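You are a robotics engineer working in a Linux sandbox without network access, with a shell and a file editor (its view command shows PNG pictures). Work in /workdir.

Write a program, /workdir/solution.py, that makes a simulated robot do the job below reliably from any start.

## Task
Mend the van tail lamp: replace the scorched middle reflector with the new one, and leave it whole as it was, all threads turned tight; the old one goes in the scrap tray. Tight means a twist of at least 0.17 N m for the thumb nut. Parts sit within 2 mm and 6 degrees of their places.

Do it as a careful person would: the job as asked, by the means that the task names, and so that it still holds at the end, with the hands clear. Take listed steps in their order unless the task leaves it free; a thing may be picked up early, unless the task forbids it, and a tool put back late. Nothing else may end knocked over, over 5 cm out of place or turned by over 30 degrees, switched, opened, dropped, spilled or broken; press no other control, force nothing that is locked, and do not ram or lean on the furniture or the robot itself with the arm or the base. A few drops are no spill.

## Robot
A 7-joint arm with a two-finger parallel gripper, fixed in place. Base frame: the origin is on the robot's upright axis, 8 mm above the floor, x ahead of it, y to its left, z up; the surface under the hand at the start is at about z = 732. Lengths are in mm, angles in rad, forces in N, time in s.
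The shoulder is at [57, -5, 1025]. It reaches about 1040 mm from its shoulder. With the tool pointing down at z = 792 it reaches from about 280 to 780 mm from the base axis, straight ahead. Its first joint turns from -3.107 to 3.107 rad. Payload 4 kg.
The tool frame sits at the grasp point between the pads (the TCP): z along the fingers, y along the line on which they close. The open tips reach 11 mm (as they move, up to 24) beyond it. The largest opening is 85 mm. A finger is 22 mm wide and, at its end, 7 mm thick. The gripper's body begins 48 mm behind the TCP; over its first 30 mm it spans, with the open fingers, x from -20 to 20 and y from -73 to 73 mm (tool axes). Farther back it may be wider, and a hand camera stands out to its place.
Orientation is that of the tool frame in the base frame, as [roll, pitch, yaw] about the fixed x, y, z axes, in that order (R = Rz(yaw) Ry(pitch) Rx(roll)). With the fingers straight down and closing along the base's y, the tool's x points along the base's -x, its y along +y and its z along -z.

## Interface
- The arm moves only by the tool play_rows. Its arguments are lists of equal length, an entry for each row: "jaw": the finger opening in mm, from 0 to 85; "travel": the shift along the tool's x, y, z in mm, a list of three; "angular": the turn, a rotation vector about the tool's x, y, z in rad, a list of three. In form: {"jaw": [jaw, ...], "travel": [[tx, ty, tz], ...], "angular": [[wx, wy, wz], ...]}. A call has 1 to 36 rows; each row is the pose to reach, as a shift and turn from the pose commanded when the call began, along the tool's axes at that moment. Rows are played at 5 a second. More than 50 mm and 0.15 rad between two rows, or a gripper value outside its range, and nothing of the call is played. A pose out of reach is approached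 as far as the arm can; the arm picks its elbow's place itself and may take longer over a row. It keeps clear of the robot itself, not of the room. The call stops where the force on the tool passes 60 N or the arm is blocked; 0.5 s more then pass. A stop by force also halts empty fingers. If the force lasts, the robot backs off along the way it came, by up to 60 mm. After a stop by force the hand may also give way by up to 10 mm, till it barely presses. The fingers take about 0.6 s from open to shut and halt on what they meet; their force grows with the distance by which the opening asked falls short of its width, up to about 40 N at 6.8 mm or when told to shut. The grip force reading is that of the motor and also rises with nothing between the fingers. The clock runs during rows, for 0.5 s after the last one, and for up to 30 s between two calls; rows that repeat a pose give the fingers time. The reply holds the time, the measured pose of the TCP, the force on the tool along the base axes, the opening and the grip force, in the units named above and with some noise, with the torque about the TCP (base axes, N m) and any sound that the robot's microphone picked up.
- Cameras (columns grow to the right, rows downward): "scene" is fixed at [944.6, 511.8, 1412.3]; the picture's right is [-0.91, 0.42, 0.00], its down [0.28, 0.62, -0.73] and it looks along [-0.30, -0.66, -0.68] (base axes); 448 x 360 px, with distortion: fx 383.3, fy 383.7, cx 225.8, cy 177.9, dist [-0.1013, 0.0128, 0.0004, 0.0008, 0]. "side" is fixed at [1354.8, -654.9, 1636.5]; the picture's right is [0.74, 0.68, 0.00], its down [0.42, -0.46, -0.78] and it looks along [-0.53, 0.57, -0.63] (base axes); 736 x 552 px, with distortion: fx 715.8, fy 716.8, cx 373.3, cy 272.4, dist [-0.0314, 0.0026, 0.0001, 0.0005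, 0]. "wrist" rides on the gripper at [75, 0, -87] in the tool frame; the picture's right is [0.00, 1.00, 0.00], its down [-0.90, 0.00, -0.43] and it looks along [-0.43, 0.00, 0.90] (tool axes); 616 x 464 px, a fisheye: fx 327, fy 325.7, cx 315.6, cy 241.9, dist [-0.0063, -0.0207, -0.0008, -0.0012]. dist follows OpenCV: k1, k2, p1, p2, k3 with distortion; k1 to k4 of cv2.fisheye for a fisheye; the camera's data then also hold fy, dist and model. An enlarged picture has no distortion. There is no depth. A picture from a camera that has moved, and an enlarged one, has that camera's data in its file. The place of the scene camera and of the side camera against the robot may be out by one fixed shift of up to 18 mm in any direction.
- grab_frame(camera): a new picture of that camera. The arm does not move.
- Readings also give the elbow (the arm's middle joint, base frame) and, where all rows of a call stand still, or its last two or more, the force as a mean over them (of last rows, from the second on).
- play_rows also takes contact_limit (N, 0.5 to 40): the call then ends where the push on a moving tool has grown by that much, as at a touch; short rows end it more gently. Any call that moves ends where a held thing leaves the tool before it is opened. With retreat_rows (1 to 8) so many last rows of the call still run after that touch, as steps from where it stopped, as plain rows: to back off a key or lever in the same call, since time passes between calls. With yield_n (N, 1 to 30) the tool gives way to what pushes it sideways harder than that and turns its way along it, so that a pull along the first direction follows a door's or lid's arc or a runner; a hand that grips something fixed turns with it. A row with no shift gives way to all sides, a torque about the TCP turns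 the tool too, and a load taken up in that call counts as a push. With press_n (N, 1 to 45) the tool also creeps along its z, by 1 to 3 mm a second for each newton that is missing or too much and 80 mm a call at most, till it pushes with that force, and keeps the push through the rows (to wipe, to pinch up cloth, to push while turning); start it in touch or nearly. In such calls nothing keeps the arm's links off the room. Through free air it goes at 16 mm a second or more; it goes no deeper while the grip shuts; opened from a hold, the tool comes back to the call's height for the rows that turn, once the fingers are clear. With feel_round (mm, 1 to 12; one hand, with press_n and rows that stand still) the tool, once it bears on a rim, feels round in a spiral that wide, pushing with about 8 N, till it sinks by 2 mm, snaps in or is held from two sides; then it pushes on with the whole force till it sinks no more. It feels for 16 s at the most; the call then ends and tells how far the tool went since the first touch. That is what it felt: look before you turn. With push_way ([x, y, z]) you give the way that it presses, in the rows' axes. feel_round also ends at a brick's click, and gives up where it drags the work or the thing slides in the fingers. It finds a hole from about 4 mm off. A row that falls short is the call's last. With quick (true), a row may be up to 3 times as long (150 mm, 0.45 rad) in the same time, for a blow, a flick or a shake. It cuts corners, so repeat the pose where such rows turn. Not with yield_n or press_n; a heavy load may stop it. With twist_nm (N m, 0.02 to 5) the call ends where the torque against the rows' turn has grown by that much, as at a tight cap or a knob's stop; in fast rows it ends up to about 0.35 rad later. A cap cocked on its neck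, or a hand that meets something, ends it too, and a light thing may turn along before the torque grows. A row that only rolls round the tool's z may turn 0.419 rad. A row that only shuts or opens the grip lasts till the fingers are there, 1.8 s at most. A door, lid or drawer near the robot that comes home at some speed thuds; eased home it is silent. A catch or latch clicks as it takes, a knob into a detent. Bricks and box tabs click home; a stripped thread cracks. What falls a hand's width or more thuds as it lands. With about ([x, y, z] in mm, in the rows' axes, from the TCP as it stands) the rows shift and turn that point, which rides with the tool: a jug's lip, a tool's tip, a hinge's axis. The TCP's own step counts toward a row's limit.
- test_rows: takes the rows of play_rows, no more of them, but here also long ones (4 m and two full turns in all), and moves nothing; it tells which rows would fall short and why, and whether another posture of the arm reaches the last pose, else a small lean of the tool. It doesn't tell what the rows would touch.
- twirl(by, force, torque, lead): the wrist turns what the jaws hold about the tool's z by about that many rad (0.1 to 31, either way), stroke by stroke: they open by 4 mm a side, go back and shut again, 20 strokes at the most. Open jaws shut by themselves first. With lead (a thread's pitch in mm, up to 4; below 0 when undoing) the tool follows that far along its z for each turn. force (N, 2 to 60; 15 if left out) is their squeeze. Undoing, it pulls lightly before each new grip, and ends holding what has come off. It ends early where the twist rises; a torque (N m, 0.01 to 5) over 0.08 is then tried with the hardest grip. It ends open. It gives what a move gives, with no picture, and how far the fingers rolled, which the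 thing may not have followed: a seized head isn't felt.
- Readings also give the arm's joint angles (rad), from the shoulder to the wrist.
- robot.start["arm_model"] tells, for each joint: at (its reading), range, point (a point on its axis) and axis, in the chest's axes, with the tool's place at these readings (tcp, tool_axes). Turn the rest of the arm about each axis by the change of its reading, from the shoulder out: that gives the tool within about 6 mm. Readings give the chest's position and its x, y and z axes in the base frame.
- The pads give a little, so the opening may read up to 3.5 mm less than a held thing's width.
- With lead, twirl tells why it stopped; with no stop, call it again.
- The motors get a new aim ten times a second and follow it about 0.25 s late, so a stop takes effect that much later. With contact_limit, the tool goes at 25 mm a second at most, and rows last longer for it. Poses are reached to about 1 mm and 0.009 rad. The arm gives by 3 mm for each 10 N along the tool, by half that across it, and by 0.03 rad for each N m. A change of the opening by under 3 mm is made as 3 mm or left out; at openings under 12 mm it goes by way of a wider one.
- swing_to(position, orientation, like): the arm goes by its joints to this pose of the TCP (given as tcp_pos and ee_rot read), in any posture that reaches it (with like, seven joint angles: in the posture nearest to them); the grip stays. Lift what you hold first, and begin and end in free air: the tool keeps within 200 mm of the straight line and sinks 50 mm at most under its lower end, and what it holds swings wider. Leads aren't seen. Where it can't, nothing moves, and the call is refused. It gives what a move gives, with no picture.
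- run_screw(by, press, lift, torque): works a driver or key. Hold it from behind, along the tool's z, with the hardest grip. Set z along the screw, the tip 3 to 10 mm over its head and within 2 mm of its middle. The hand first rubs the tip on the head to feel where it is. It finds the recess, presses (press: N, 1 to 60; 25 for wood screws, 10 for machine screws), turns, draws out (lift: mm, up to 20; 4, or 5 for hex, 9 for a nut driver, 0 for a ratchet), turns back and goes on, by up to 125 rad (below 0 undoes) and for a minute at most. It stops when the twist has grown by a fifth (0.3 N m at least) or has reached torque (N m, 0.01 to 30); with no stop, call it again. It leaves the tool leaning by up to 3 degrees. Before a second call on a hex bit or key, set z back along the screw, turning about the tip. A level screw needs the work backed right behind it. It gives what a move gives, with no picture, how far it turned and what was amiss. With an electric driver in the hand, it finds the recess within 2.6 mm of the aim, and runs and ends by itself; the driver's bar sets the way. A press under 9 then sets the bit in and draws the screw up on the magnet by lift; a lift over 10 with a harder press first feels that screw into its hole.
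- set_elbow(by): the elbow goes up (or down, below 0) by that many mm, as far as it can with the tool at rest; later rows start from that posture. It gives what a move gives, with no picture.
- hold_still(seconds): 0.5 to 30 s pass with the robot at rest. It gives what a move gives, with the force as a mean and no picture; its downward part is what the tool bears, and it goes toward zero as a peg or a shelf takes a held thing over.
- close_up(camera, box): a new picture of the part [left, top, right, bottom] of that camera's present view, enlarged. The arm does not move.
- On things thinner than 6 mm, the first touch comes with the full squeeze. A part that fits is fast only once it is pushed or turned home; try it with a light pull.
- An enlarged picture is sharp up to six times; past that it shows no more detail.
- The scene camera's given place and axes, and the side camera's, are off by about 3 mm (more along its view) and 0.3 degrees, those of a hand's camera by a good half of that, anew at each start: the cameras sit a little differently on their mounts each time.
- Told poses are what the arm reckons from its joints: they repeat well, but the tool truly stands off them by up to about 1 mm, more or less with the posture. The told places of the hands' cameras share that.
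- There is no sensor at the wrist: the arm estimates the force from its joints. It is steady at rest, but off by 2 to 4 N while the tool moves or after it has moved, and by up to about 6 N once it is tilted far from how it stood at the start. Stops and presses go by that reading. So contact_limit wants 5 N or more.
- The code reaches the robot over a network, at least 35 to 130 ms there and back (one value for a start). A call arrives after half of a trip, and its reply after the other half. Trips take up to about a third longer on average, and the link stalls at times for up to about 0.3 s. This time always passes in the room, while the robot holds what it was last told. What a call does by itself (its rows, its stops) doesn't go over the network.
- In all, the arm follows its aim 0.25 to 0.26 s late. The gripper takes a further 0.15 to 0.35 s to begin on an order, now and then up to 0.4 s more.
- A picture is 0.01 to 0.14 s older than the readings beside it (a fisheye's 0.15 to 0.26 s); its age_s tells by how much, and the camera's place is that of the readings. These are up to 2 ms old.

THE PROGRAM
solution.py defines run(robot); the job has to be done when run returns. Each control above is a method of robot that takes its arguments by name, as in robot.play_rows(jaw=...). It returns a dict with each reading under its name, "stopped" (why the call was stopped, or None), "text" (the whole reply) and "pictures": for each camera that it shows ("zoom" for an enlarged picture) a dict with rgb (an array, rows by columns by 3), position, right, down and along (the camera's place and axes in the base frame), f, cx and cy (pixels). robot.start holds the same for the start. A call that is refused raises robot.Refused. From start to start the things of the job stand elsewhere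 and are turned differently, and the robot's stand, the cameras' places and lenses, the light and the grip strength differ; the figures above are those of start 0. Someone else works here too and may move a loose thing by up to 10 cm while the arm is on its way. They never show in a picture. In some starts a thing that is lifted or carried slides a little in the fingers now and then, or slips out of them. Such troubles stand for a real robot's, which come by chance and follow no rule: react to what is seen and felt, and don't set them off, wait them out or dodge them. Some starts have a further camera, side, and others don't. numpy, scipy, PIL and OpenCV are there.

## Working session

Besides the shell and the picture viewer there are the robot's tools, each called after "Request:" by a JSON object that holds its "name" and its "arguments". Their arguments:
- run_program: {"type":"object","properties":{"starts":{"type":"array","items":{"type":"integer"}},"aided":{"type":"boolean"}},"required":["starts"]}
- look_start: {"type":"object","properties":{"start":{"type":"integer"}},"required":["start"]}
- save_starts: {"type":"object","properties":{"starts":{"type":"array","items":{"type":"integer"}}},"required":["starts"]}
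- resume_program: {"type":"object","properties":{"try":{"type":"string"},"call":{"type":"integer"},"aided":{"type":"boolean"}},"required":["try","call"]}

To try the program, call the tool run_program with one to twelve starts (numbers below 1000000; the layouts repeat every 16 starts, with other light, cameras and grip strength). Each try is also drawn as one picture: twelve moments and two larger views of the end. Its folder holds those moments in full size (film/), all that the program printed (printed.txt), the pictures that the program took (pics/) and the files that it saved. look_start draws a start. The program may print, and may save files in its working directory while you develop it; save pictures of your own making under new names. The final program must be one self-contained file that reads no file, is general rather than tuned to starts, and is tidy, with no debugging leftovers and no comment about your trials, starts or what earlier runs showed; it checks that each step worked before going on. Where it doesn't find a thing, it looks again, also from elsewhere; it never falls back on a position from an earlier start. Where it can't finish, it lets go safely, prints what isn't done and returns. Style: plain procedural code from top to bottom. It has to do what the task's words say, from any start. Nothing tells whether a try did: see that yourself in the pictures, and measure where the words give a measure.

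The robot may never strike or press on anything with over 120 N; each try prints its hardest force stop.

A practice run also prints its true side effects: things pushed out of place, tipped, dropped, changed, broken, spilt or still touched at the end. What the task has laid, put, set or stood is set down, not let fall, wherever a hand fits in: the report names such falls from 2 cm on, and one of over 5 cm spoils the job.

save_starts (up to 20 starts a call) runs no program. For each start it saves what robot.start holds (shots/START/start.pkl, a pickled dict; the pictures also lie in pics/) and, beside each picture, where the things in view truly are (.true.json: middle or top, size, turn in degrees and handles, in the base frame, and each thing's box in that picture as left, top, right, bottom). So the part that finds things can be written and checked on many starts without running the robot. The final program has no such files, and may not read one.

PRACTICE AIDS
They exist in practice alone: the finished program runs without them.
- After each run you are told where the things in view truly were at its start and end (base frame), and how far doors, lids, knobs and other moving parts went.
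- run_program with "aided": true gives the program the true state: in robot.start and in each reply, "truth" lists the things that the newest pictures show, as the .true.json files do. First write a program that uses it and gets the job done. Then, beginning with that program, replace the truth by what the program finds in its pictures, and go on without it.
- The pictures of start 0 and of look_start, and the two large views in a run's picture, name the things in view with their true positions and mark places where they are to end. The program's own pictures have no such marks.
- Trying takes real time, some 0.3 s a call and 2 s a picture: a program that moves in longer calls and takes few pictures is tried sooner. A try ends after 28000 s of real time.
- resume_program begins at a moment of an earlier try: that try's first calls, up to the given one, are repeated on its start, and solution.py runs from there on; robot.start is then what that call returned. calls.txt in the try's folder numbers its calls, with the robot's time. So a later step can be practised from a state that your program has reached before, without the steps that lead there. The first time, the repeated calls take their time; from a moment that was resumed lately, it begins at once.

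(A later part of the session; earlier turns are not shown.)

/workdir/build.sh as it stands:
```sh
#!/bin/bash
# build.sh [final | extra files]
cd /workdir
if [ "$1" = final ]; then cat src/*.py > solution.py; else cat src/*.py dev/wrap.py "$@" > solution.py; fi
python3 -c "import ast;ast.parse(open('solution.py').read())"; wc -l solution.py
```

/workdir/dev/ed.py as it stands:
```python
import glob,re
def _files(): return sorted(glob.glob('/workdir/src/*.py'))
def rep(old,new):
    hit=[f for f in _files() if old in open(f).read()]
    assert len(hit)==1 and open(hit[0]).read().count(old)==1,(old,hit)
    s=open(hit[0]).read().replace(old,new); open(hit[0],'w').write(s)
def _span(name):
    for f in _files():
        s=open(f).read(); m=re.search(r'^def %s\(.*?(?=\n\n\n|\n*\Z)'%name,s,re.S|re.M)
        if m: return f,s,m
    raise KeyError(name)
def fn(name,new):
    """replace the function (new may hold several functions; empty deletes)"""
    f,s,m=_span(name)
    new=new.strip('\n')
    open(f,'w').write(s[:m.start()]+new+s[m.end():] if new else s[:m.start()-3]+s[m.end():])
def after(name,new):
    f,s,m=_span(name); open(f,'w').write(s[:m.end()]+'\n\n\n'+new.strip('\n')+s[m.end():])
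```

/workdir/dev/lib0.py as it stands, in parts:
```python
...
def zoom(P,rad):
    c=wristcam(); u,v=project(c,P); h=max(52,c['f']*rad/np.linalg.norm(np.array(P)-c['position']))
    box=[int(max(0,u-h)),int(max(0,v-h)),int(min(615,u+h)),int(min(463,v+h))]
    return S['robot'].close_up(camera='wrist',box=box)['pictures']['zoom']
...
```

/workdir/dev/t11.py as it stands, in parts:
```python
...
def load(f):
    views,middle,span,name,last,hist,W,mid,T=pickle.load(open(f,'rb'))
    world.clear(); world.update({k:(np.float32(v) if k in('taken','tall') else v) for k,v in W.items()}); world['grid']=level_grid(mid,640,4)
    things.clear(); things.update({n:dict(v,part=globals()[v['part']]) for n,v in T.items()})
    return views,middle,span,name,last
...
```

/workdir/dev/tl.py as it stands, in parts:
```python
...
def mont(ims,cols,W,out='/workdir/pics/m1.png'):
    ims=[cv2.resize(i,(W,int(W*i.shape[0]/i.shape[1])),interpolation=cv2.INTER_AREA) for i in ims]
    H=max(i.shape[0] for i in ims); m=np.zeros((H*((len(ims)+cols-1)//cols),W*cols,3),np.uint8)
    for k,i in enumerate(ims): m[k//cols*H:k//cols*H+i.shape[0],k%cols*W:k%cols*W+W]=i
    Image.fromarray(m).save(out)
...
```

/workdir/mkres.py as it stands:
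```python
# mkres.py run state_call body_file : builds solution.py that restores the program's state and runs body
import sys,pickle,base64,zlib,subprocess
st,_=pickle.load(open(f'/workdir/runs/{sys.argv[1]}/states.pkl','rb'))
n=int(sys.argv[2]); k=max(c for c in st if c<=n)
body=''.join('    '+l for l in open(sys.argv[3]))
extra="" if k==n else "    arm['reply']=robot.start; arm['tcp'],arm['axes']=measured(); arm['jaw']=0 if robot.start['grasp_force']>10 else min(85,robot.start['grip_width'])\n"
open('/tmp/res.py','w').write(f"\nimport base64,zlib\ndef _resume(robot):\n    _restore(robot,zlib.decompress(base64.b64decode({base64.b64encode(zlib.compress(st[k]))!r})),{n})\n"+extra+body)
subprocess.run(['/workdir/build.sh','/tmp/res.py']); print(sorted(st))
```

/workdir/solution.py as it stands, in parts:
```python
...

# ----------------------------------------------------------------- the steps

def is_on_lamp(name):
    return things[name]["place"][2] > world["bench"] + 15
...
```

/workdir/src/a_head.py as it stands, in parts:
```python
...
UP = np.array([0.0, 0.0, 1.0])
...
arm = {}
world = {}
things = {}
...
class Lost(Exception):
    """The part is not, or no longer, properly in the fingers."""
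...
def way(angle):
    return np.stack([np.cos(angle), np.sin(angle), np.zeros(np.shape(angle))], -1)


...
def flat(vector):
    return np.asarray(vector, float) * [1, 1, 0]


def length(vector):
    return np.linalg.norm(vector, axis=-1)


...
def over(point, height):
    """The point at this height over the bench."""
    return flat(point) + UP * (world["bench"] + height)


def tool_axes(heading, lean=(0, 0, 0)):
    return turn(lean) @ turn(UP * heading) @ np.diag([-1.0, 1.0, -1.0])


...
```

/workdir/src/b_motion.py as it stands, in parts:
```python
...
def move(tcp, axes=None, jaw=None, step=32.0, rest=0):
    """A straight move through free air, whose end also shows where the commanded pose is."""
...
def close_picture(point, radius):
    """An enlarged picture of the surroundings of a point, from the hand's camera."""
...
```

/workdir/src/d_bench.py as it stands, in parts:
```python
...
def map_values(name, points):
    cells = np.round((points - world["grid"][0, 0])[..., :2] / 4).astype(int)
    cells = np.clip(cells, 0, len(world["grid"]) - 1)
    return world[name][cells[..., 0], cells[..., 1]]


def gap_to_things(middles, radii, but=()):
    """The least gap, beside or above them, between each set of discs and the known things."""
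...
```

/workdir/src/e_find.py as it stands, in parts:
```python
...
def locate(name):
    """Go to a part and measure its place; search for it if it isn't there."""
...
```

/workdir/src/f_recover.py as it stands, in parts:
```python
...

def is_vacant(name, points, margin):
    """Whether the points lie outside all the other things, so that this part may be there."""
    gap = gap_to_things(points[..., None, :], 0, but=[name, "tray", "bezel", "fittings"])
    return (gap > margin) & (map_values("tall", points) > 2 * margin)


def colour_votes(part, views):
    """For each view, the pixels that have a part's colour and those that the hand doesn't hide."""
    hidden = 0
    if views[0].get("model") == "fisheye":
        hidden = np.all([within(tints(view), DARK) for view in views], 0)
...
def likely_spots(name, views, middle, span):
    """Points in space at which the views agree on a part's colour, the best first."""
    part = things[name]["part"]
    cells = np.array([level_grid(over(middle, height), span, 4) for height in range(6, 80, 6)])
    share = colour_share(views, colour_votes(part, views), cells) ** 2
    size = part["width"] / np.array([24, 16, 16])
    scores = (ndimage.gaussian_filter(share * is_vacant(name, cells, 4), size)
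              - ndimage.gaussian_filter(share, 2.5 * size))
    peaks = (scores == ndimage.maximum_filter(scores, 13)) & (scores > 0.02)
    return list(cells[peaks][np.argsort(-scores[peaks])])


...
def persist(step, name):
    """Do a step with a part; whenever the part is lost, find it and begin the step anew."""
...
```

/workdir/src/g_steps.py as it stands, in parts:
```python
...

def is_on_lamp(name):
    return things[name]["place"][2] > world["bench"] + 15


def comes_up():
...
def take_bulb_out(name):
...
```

Request:
{"name": "resume_program", "arguments": {"try": "039_start3000", "call": 399, "aided": true}}

```text
start 3000: the program ran to its end; ended at 751 s after 5 calls; force stops 0; side effects: none; picture: runs/045_start3000/film.png
truly, at the start (base frame, mm): reflector middle [882.0, 20.0, 754.0], turned 68.0 degrees; amber bulb hood middle [714.0, -11.0, 790.0], turned 91.0 degrees; lamp lens middle [715.0, -71.0, 792.0], turned 91.0 degrees; lamp lens middle [714.0, -11.0, 792.0], turned 91.0 degrees; lamp lens middle [714.0, 49.0, 792.0], turned 91.0 degrees; lamp bezel middle [714.0, -11.0, 784.0], turned 91.0 degrees; thumb nut middle [716.0, -133.0, 795.0], turned 91.0 degrees; thumb nut middle [713.0, 111.0, 795.0], turned 91.0 degrees; scorched middle reflector middle [714.0, -11.0, 776.0], turned 91.0 degrees; lamp scrap top [668.0, -282.0, 748.0], turned 91.0 degrees; leaflet middle [394.0, -16.0, 877.0], turned 77.0 degrees; bulb holder middle [651.0, 238.0, 752.0], turned 91.0 degrees
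truly, at the end (base frame, mm): reflector middle [715.0, -11.0, 776.0], turned -33.0 degrees; amber bulb hood middle [715.0, -11.0, 790.0], turned 91.0 degrees; lamp lens middle [717.0, -71.0, 792.0], turned 88.0 degrees; lamp lens middle [715.0, -11.0, 792.0], turned 92.0 degrees; lamp lens middle [714.0, 50.0, 792.0], turned 88.0 degrees; lamp bezel middle [547.0, -195.0, 748.0], turned 91.0 degrees; thumb nut middle [618.0, -131.0, 751.0], turned -7.0 degrees; thumb nut middle [618.0, 102.0, 751.0], turned -7.0 degrees; scorched middle reflector middle [660.0, -277.0, 758.0], turned -173.0 degrees; lamp scrap top [668.0, -282.0, 748.0], turned 91.0 degrees; leaflet middle [394.0, -16.0, 877.0], turned 77.0 degrees; scrap tray middle [668.0, -282.0, 759.0], turned 91.0 degrees; bulb holder middle [651.0, 238.0, 752.0], turned 91.0 degrees
```

```bash
cd /workdir && cat > /tmp/body.py <<'EOF'
th=locate('bezel')
move(over(arm['tcp'],108),jaw=85)
for end in (-1,1):
    p=th['place']+end*120*way(th['heading'])
    move(over(p+40*way(0),100),tool_axes(np.pi),rest=2); close_picture(p+5*UP,40)
EOF
python3 mkres.py 033_start3000 353 /tmp/body.py
```

```text
1937 solution.py
[36, 83, 129, 147, 165, 183, 219, 240, 288, 318, 336, 353]
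```

Request:
{"name": "resume_program", "arguments": {"try": "033_start3000", "call": 353, "aided": true}}

```text
start 3000: the program ran to its end; ended at 671 s after 9 calls; force stops 0; side effects: none; picture: runs/046_start3000/film.png
truly, at the start (base frame, mm): reflector middle [882.0, 20.0, 754.0], turned 68.0 degrees; amber bulb hood middle [714.0, -11.0, 790.0], turned 91.0 degrees; lamp lens middle [715.0, -71.0, 792.0], turned 91.0 degrees; lamp lens middle [714.0, -11.0, 792.0], turned 91.0 degrees; lamp lens middle [714.0, 49.0, 792.0], turned 91.0 degrees; lamp bezel middle [714.0, -11.0, 784.0], turned 91.0 degrees; thumb nut middle [716.0, -133.0, 795.0], turned 91.0 degrees; thumb nut middle [713.0, 111.0, 795.0], turned 91.0 degrees; scorched middle reflector middle [714.0, -11.0, 776.0], turned 91.0 degrees; lamp scrap top [668.0, -282.0, 748.0], turned 91.0 degrees; leaflet middle [394.0, -16.0, 877.0], turned 77.0 degrees; bulb holder middle [651.0, 238.0, 752.0], turned 91.0 degrees
truly, at the end (base frame, mm): reflector middle [715.0, -11.0, 776.0], turned -34.0 degrees; amber bulb hood middle [715.0, -11.0, 790.0], turned 91.0 degrees; lamp lens middle [715.0, -71.0, 792.0], turned 91.0 degrees; lamp lens middle [715.0, -11.0, 792.0], turned 90.0 degrees; lamp lens middle [714.0, 49.0, 792.0], turned 91.0 degrees; lamp bezel middle [546.0, -179.0, 748.0], turned 90.0 degrees; thumb nut middle [619.0, -131.0, 751.0], turned -7.0 degrees; thumb nut middle [620.0, 101.0, 751.0], turned -6.0 degrees; scorched middle reflector middle [660.0, -277.0, 758.0], turned -173.0 degrees; lamp scrap top [668.0, -282.0, 748.0], turned 91.0 degrees; leaflet middle [394.0, -16.0, 877.0], turned 77.0 degrees; scrap tray middle [668.0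, -282.0, 759.0], turned 91.0 degrees; bulb holder middle [651.0, 238.0, 752.0], turned 91.0 degrees
```

```bash
cd /workdir && cat > /tmp/v.py <<'EOF'
exec(open('/workdir/dev/t7.py').read())
ims=[load(f)['rgb'] for r in ('045','046') for f in sorted(glob.glob(f'runs/{r}*/pics/*zoom.png'))[-2:]]
mont([np.uint8(255*(i/255)**0.55) for i in ims],2,440)
EOF
python3 /tmp/v.py
```

```text
(no output)
```

View /workdir/pics/m1.png

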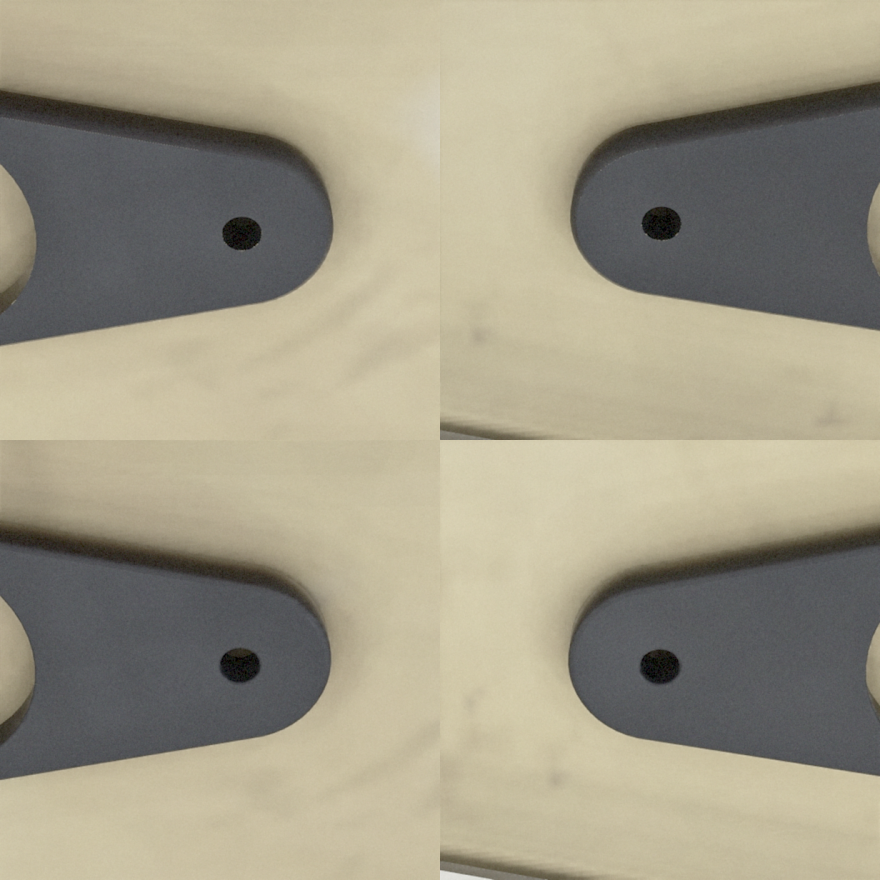

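```bash
cd /workdir && cat > /tmp/body.py <<'EOF'
first=[1]
def once(name):
    if first: first.pop(); raise Lost('test')
    take_bulb_out(name)
persist(once,'bulb')
EOF
python3 mkres.py 044_start5018 286 /tmp/body.py; cat > rb.sh <<'EOF'
#!/bin/bash
grep -E "=spots|=fit|!|best_grip \[|set_down|search|TRUTH (spray|amber|bulb holder)" runs/$1*/log.txt | sed -E "s/ +/ /g; s/\.0+\b//g; s/'//g" | cut -c1-${2:-150}
EOF
chmod +x rb.sh
```

```text
1938 solution.py
[37, 84, 133, 198, 218, 261]
```

Request:
{"name": "resume_program", "arguments": {"try": "044_start5018", "call": 286, "aided": true}}

```text
start 5018: the program ran to its end; ended at 780 s after 116 calls; force stops 0; side effects: none; picture: runs/047_start5018/film.png
truly, at the start (base frame, mm): reflector middle [853.0, 68.0, 748.0], turned 122.0 degrees; amber bulb hood middle [747.0, -59.0, 785.0], turned 90.0 degrees; lamp lens middle [747.0, -119.0, 787.0], turned 90.0 degrees; lamp lens middle [747.0, -59.0, 787.0], turned 90.0 degrees; lamp lens middle [748.0, 1.0, 787.0], turned 90.0 degrees; lamp bezel middle [747.0, -59.0, 778.0], turned 90.0 degrees; thumb nut middle [746.0, -181.0, 789.0], turned 90.0 degrees; thumb nut middle [748.0, 63.0, 789.0], turned 90.0 degrees; scorched middle reflector middle [747.0, -59.0, 770.0], turned 90.0 degrees; lamp scrap top [695.0, -329.0, 742.0], turned 90.0 degrees; leaflet middle [511.0, 31.0, 871.0], turned 98.0 degrees; bulb holder middle [689.0, 191.0, 746.0], turned 90.0 degrees; spray can middle [361.0, 474.0, 838.0], turned 90.0 degrees
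truly, at the end (base frame, mm): reflector middle [853.0, 68.0, 748.0], turned 122.0 degrees; amber bulb hood middle [603.0, -339.0, 752.0], turned 178.0 degrees; lamp lens middle [747.0, -119.0, 787.0], turned 89.0 degrees; lamp lens middle [427.0, -275.0, 755.0], turned 86.0 degrees; lamp lens middle [747.0, 1.0, 787.0], turned 79.0 degrees; lamp bezel middle [523.0, -331.0, 743.0], turned 74.0 degrees; bulb middle [689.0, 166.0, 761.0], turned -156.0 degrees; thumb nut middle [611.0, -259.0, 745.0], turned -23.0 degrees; thumb nut middle [683.0, 309.0, 745.0], turned 7.0 degrees; scorched middle reflector middle [747.0, -60.0, 770.0], turned 90.0 degrees; lamp scrap top [695.0, -329.0, 742.0], turned 90.0 degrees; bulb holder middle [689.0, 191.0, 746.0], turned 90.0 degrees; leaflet middle [511.0, 31.0, 871.0], turned 98.0 degrees; spray can middle [361.0, 474.0, 838.0], turned 90.0 degrees
The bulb has to be taken again: test.
```

```bash
cd /workdir && ./rb.sh 047; sed -i 's/take_bulb_out/put_bulb_in/' /tmp/body.py; python3 mkres.py 044_start5016 426 /tmp/body.py
```

```text
 287 564 TRUTH amber bulb hood (603 -339 13) yaw 178 tilt 0
 287 564 TRUTH bulb holder (689 191 7) yaw 90 tilt 0
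 296 579 =spots [(755.7 -59 78) (735.7 -31 48) (715.7 -79 66)] [((740 -31 40), 90)]
 296 579 =fit (740.7 -31.4 40.5) tilt 88.84 score 0.15
 296 579 <best_grip [(740.7 -31.4 58.9) h1.740/0 dict 0]
 301 596 >set_down bulb (627.7 357 0) h-1.009/0
 303 601 TRUTH spray can (361 474 99) yaw 90 tilt 0
 317 631 =spots [(631.7 357 6) (627.7 329 78) (595.7 369 78) (659.7 357 78)] [((627 355 8), 90)]
 317 631 =fit (627.8 355.6 8.2) tilt 87.81 score 0.25
 317 631 <best_grip [(631.7 358.1 25.6) h-2.589/0 BULB -0.04]
 322 647 >set_down bulb (627.7 357 0) h-1.009/0.038
 337 679 =spots [(623.7 361 6) (595.7 373 78) (627.7 329 78) (631.7 389 78)] [((628 356 8), 90)]
 337 679 =fit (628 356.5 7.9) tilt 88.49 score 0.25
 337 679 <best_grip [(622.3 365.7 27.4) h-1.013/0.660 BULB 0.88]
 346 696 >set_down bulb (627.7 357 0) h-1.009/0.884
 376 741 =spots [(635.7 353 18) (639.7 385 78)] [((637 354 15), 0)]
 376 741 =fit (637.2 354.7 13.6) tilt 0.89 score 0.42
1938 solution.py
[36, 83, 129, 191, 210, 228, 349, 370, 412]
```

Request:
{"name": "resume_program", "arguments": {"try": "044_start5016", "call": 426, "aided": true}}

```text
start 5016: the program ran to its end; ended at 1435 s after 315 calls; force stops 0; side effects: none; picture: runs/048_start5016/film.png
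truly, at the start (base frame, mm): reflector middle [882.0, 20.0, 749.0], turned 68.0 degrees; amber bulb hood middle [714.0, -11.0, 785.0], turned 91.0 degrees; lamp lens middle [715.0, -71.0, 787.0], turned 91.0 degrees; lamp lens middle [714.0, -11.0, 787.0], turned 91.0 degrees; lamp lens middle [714.0, 49.0, 787.0], turned 91.0 degrees; lamp bezel middle [714.0, -11.0, 778.0], turned 91.0 degrees; thumb nut middle [716.0, -133.0, 790.0], turned 91.0 degrees; thumb nut middle [713.0, 111.0, 790.0], turned 91.0 degrees; scorched middle reflector middle [714.0, -11.0, 771.0], turned 91.0 degrees; lamp scrap top [668.0, -282.0, 743.0], turned 91.0 degrees; leaflet middle [394.0, -16.0, 872.0], turned 77.0 degrees; parts box middle [332.0, -497.0, 789.0], turned 91.0 degrees
truly, at the end (base frame, mm): reflector middle [715.0, -11.0, 771.0], turned -23.0 degrees; amber bulb hood middle [732.0, 214.0, 752.0], turned -156.0 degrees; lamp lens middle [715.0, -71.0, 787.0], turned 91.0 degrees; lamp lens middle [611.0, -11.0, 755.0], turned 165.0 degrees; lamp lens middle [714.0, 49.0, 787.0], turned 91.0 degrees; lamp bezel middle [547.0, -187.0, 743.0], turned 91.0 degrees; bulb middle [714.0, -11.0, 779.0], turned 155.0 degrees; thumb nut middle [619.0, -132.0, 746.0], turned -9.0 degrees; thumb nut middle [621.0, 101.0, 746.0], turned -10.0 degrees; scorched middle reflector middle [660.0, -277.0, 753.0], turned -179.0 degrees; lamp scrap top [668.0, -282.0, 743.0], turned 91.0 degrees; bulb holder middle [651.0, 238.0, 747.0], turned 91.0 degrees; scrap tray middle [668.0, -282.0, 754.0], turned 91.0 degrees; leaflet middle [394.0, -16.0, 872.0], turned 77.0 degrees
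The bulb has to be taken again: test.
The bulb has to be taken again: the fingers are 24 mm apart.
The bulb has to be taken again: the fingers are 23 mm apart.
The bulb has to be taken again: the fingers are 23 mm apart.
The bulb has to be taken again: the fingers are 24 mm apart.
```

```bash
cd /workdir && ./rb.sh 048
```

```text
 427 798 TRUTH amber bulb hood (732 214 12.7) yaw -156 tilt 0
 427 798 TRUTH bulb holder (651 238 7.7) yaw 91 tilt 0
 437 814 =spots [(684.1 216.7 54) (640.1 180.7 24) (620.1 196.7 78)] [((711 202 7.7), 90)]
 437 814 =fit (681.3 218.3 51.4) tilt 30.15 score 0.05
 446 836 =spots [(780.1 112.7 6) (728.1 116.7 78) (620.1 112.7 24) (708.1 196.7 12)] [((711 202 7.7), 90)]
 455 854 =spots [(784.1 108.7 6) (764.1 88.7 66) (756.1 124.7 78) (792.1 132.7 78)] [((711 202 7.7), 90)]
 455 854 =fit (776.3 111.7 13) tilt 29.59 score 0.06
 464 876 =spots [(712.1 112.7 54)] [((711 202 7.7), 90)]
 464 876 =fit (714.2 110.4 38.6) tilt 20.61 score 0.07
 473 896 =spots [(620.1 100.7 30) (608.1 120.7 78) (644.1 124.7 78)] [((711 202 7.7), 90)]
 473 896 =fit (621.6 99.8 15.6) tilt 156.27 score 0.13
 473 896 <best_grip [(617.8 86.6 25.5) h-1.848/0.910 BULB -0.25]
 482 914 !stand_up Lost(the fingers are 24 mm apart)
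 498 939 =spots [(625.8 98.6 30) (649.8 118.6 78) (609.8 114.6 78) (617.8 66.6 78)] [((711 202 7.7), 90)]
 498 939 =fit (624.6 96 15.5) tilt 164.80 score 0.12
 498 939 <best_grip [(626.3 92.6 27.9) h2.191/0.330 BULB 0.91]
 506 959 !stand_up Lost(the fingers are 23 mm apart)
 520 979 =spots [(622.3 100.6 30) (646.3 124.6 78) (606.3 116.6 78) (618.3 68.6 78)] [((711 202 7.7), 90)]
 520 979 =fit (624.9 100.4 14.1) tilt 175.20 score 0.13
 520 979 <best_grip [(627.8 100.9 27.9) h-3.068/0.330 BULB 0.91]
 524 993 !stand_up Lost(the fingers are 23 mm apart)
 536 1012 =spots [(623.8 100.9 30) (619.8 68.9 78) (607.8 116.9 78) (659.8 84.9 78)] [((711 202 7.7), 90)]
 536 1012 =fit (623.9 98.5 13.6) tilt 154.19 score 0.12
 545 1033 =spots [(707.8 4.9 54) (615.8 4.9 48) (739.8 228.9 6) (703.8 196.9 24)] [((711 202 7.7), 90)]
 554 1051 =spots [(703.8 -7.1 66) (683.8 28.9 78)] [((711 202 7.7), 90)]
 554 1051 =fit (715.3 -10.8 42.1) tilt 96.07 score 0.10
 563 1073 =spots [(611.8 -7.1 48) (639.8 28.9 78)] [((711 202 7.7), 90)]
 563 1073 =fit (606.8 -9.4 35.6) tilt 144.04 score 0.09
 572 1093 =spots [(731.8 212.9 42)] [((711 202 7.7), 90)]
 572 1093 =fit (735.6 214.5 20.4) tilt 24.33 score 0.15
 572 1093 <best_grip [(733.7 214.2 39.3) h-2.999/0 BULB -0.42]
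 576 1107 !stand_up Lost(the fingers are 24 mm apart)
 588 1125 =spots [(729.7 214.2 42) (713.7 182.2 78)] [((711 202 7.7), 90)]
 588 1125 =fit (732.7 210.7 21.6) tilt 159.23 score 0.13
 597 1146 =spots [(781.7 114.2 6) (629.7 110.2 24) (709.7 194.2 6) (701.7 106.2 48)] [((711 202 7.7), 90)]
 606 1165 =spots [(785.7 102.2 6) (801.7 90.2 66) (757.7 90.2 72) (757.7 122.2 78)] [((711 202 7.7), 90)]
 606 1165 =fit (776.2 111.1 13.2) tilt 32.73 score 0.06
 615 1186 =spots [(621.7 102.2 30) (605.7 122.2 78) (653.7 86.2 78) (649.7 130.2 78)] [((711 202 7.7), 90)]
 615 1186 =fit (628 101.9 14.7) tilt 3.77 score 0.12
 624 1208 =spots [(709.7 194.2 6) (701.7 174.2 78) (685.7 218.2 72) (733.7 190.2 78)] [((711 202 7.7), 90)]
 624 1208 =fit (710.4 201.8 8.6) tilt 87.75 score 0.19
 624 1208 <best_grip [(710.4 201.8 27) h-3.001/0 dict 0]
 629 1225 >set_down bulb (561.9 284.9 0) h-1.055/0
 631 1230 TRUTH spray can (317 513 99.7) yaw 91 tilt 0
 644 1257 =spots [(557.9 280.9 6) (557.9 256.9 78) (573.9 316.9 78) (529.9 296.9 78)] [((563 284 7.7), 90)]
 644 1257 =fit (563 284 8) tilt 90.36 score 0.24
 644 1257 <best_grip [(558.9 281.8 25.6) h-2.642/0 BULB -0.01]
 649 1273 >set_down bulb (561.9 284.9 0) h-1.055/0.006
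 664 1305 =spots [(565.9 280.9 6) (561.9 252.9 78) (593.9 280.9 78) (529.9 304.9 78)] [((563 285 7.7), 90)]
 664 1305 =fit (562.2 285.1 8.4) tilt 89.54 score 0.24
 664 1305 <best_grip [(567.4 275.7 27.4) h2.082/0.660 BULB 0.90]
 674 1329 >set_down bulb (561.9 284.9 0) h-1.055/0.903
 703 1378 =spots [(561.9 284.9 18) (569.9 316.9 78)] [((562 286 14.7), 0)]
 703 1378 =fit (561.6 285.4 13.4) tilt 0.31 score 0.40
```

```bash
cd /workdir && cat > /tmp/e.py <<'EOF'
exec(open('/workdir/dev/ed.py').read())
fn('is_vacant','''
def is_vacant(name, points, margin):
    """Whether this part may be at the points: not inside a thing, nor over a small parked one."""
    gap = gap_to_things(points[..., None, :], 0, but=[name, "tray", "bezel", "fittings"])
    for other, thing in things.items():
        if other != name and "profile" in thing["part"] and not is_on_lamp(other):
            beside = length(flat(points - thing["place"])) - thing["part"]["width"] / 2
            gap = np.minimum(gap, beside)
    return (gap > margin) & (map_values("tall", points) > 2 * margin)
''')
rep('''    peaks = (scores == ndimage.maximum_filter(scores, 13)) & (scores > 0.02)
''','''    peaks = (scores == ndimage.maximum_filter(scores, 13)) & (scores > 0.02)
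    peaks[-1] = False
''')
rep('for height in range(6, 80, 6)','for height in range(6, 86, 6)')
fn('is_on_lamp','')
after('seat_of','''
def is_on_lamp(name):
    return things[name]["place"][2] > world["bench"] + 15
''')
EOF
python3 /tmp/e.py; head -12 src/g_steps.py; python3 mkres.py 044_start5016 426 /tmp/body.py
```

```text
# ----------------------------------------------------------------- the step


def comes_up():
    """Pull lightly at the held part; tell whether it follows, and if not ease off again."""
    start, level = arm["tcp"], measured()[0][2]
    push(start + 5 * UP + 0.7 * way(bearing(start)), contact_limit=8)
    if measured()[0][2] > level + 3.5:
        return True
    push(start)
1944 solution.py
[36, 83, 129, 191, 210, 228, 349, 370, 412]
```

Request:
{"name": "resume_program", "arguments": {"try": "044_start5016", "call": 426, "aided": true}}

```text
start 5016: the program ran to its end; ended at 1102 s after 155 calls; force stops 0; side effects: none; picture: runs/049_start5016/film.png
truly, at the start (base frame, mm): reflector middle [882.0, 20.0, 749.0], turned 68.0 degrees; amber bulb hood middle [714.0, -11.0, 785.0], turned 91.0 degrees; lamp lens middle [715.0, -71.0, 787.0], turned 91.0 degrees; lamp lens middle [714.0, -11.0, 787.0], turned 91.0 degrees; lamp lens middle [714.0, 49.0, 787.0], turned 91.0 degrees; lamp bezel middle [714.0, -11.0, 778.0], turned 91.0 degrees; thumb nut middle [716.0, -133.0, 790.0], turned 91.0 degrees; thumb nut middle [713.0, 111.0, 790.0], turned 91.0 degrees; scorched middle reflector middle [714.0, -11.0, 771.0], turned 91.0 degrees; lamp scrap top [668.0, -282.0, 743.0], turned 91.0 degrees; leaflet middle [394.0, -16.0, 872.0], turned 77.0 degrees; parts box middle [332.0, -497.0, 789.0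], turned 91.0 degrees
truly, at the end (base frame, mm): reflector middle [715.0, -11.0, 771.0], turned -23.0 degrees; amber bulb hood middle [732.0, 214.0, 752.0], turned -156.0 degrees; lamp lens middle [715.0, -71.0, 787.0], turned 91.0 degrees; lamp lens middle [611.0, -11.0, 755.0], turned 165.0 degrees; lamp lens middle [714.0, 49.0, 787.0], turned 91.0 degrees; lamp bezel middle [547.0, -187.0, 743.0], turned 91.0 degrees; bulb middle [714.0, -11.0, 779.0], turned 151.0 degrees; thumb nut middle [619.0, -132.0, 746.0], turned -9.0 degrees; thumb nut middle [618.0, 101.0, 746.0], turned -8.0 degrees; scorched middle reflector middle [660.0, -277.0, 753.0], turned -179.0 degrees; lamp scrap top [668.0, -282.0, 743.0], turned 91.0 degrees; bulb holder middle [651.0, 238.0, 747.0], turned 91.0 degrees; scrap tray middle [668.0, -282.0, 754.0], turned 91.0 degrees; leaflet middle [394.0, -16.0, 872.0], turned 77.0 degrees
The bulb has to be taken again: test.
```

```bash
cd /workdir && ./rb.sh 049 | head -14
```

```text
 427 798 TRUTH amber bulb hood (732 214 12.7) yaw -156 tilt 0
 427 798 TRUTH bulb holder (651 238 7.7) yaw 91 tilt 0
 437 814 =spots [(620.1 200.7 78) (684.1 192.7 36) (644.1 180.7 24) (620.1 232.7 24)] [((711 202 7.7), 90)]
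 437 814 =fit (689.4 215.3 36.8) tilt 30.54 score 0.05
 446 836 =spots [(776.1 116.7 6) (708.1 196.7 6) (744.1 212.7 6) (688.1 72.7 72)] [((711 202 7.7), 90)]
 455 855 =spots [(784.1 104.7 6) (800.1 92.7 78) (792.1 132.7 78)] [((711 202 7.7), 90)]
 455 855 =fit (776.9 106.5 12) tilt 48.09 score 0.06
 464 876 =spots [(712.1 192.7 6) (684.1 220.7 78)] [((711 202 7.7), 90)]
 464 876 =fit (710.4 201.7 8.7) tilt 88.62 score 0.21
 464 876 <best_grip [(710.4 201.7 27.1) h-3.015/0 dict 0]
 469 893 >set_down bulb (561.9 284.9 0) h-1.055/0
 471 898 TRUTH spray can (317 513 99.7) yaw 91 tilt 0
 484 925 =spots [(557.9 280.9 6)] [((564 284 7.7), 90)]
 484 925 =fit (562.9 284.1 8.1) tilt 87.77 score 0.26
```

```bash
cd /workdir && python3 - <<'EOF'
exec(open('/workdir/dev/ed.py').read())
rep('''- the step


def comes_up''','''- the steps

def comes_up''')
EOF
python3 dev/clear.py '043*' 2>&1 | cut -c1-110; python3 dev/clear.py '044*' 2>&1 | cut -c1-110; awk 'length>100 {print FILENAME": "FNR}' src/*.py; ./build.sh final; python3 - <<'EOF'
import ast,re,builtins
s=open('/workdir/solution.py').read(); t=ast.parse(s)
defs=[n.name for n in t.body if isinstance(n,(ast.FunctionDef,ast.ClassDef))]+[x.id for n in t.body if isinstance(n,ast.Assign) for x in n.targets]
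print('unused',[d for d in defs if len(re.findall(r'\b%s\b'%d,s))<2]); print('dups',[d for d in set(defs) if defs.count(d)>1])
import symtable
def walk(tb):
    for y in tb.get_symbols():
        if y.is_global() and y.get_name() not in defs+dir(builtins)+['np','cv2','ndimage','least_squares','Rotation','product']: print('undef',tb.get_name(),y.get_name())
    for c in tb.get_children(): walk(c)
walk(symtable.symtable(s,'x','exec'))
EOF
```

```text
043_start5004 44@146:leafle/8 44@147:leafle/8 44@355:leafle/8 44@356:leafle/8 44@145:leafle/8 44@357:leafle/8
043_start5005 37@83:leafle/0 37@84:leafle/0 37@85:leafle/0 37@510:leafle/0 37@511:leafle/0 37@512:leafle/0
043_start5006 49@231:leafle/2 53@241:leafle/2 55@222:leafle/2 60@232:leafle/2 60@240:leafle/2 66@218:leafle/2
043_start5007 50@231:leafle/2 53@240:leafle/2 53@241:leafle/2 54@232:leafle/2 58@222:leafle/2 66@238:leafle/2
043_start5008 44@368:leafle/1 44@369:leafle/1 45@367:leafle/1 45@156:leafle/1 45@157:leafle/1 45@155:leafle/1
043_start5009 49@337:leafle/7 49@338:leafle/7 49@336:leafle/7 49@149:leafle/7 49@150:leafle/7 49@148:leafle/7
043_start5010 37@340:leafle/7 37@341:leafle/7 38@342:leafle/7 43@359:leafle/1 43@360:leafle/1 43@149:leafle/1
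043_start5011 31@343:leafle/4 31@346:leafle/5 31@347:leafle/5 31@345:leafle/4 31@348:leafle/5 31@173:leafle/4
043_start5012 37@347:leafle/8 37@348:leafle/8 37@349:leafle/8 48@148:leafle/0 48@149:leafle/0 49@150:leafle/0
043_start5013 43@193:leafle/7 43@194:leafle/7 43@195:leafle/7 44@333:leafle/7 44@334:leafle/7 44@335:leafle/7
043_start5014 49@145:leafle/8 49@146:leafle/8 49@356:leafle/8 49@357:leafle/8 49@147:leafle/8 49@355:leafle/8
043_start5015 64@354:leafle/7 64@355:leafle/7 64@356:leafle/7 64@146:leafle/7 64@147:leafle/7 64@145:leafle/7
{'leaflet': [420.0, 193.0, 265.0], 'spray can': [65.0, 65.0, 200.0], 'parts box': [200.0, 120.0, 100.0]}
044_start5016 -25@492:spray /2 -25@480:spray /2 -25@482:spray /2 -20@490:spray /0 -16@484:spray /2 -8@478:spra
044_start5017 -52@317:leafle/5 -50@315:leafle/5 -47@316:leafle/5 -43@318:leafle/5 -38@314:leafle/5 -35@319:lea
044_start5018 -23@557:spray /2 -23@555:spray /2 -13@549:leafle/4 -7@559:spray /1 -7@553:spray /0 2@548:leafle/
044_start5019 10@330:leafle/2 13@332:leafle/2 27@326:leafle/4 27@328:leafle/4 27@325:leafle/4 27@334:leafle/4
044_start5022 49@377:leafle/2 53@387:leafle/2 55@368:leafle/2 60@378:leafle/2 60@386:leafle/2 66@365:leafle/2
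044_start5023 51@340:leafle/2 52@341:leafle/2 52@349:leafle/2 52@350:leafle/2 57@331:leafle/2 58@309:leafle/2
{'leaflet': [420.0, 193.0, 265.0], 'parts box': [200.0, 120.0, 100.0]}
1839 solution.py
unused ['run']
dups []
undef top u
undef top v
undef top r
undef top radius
```

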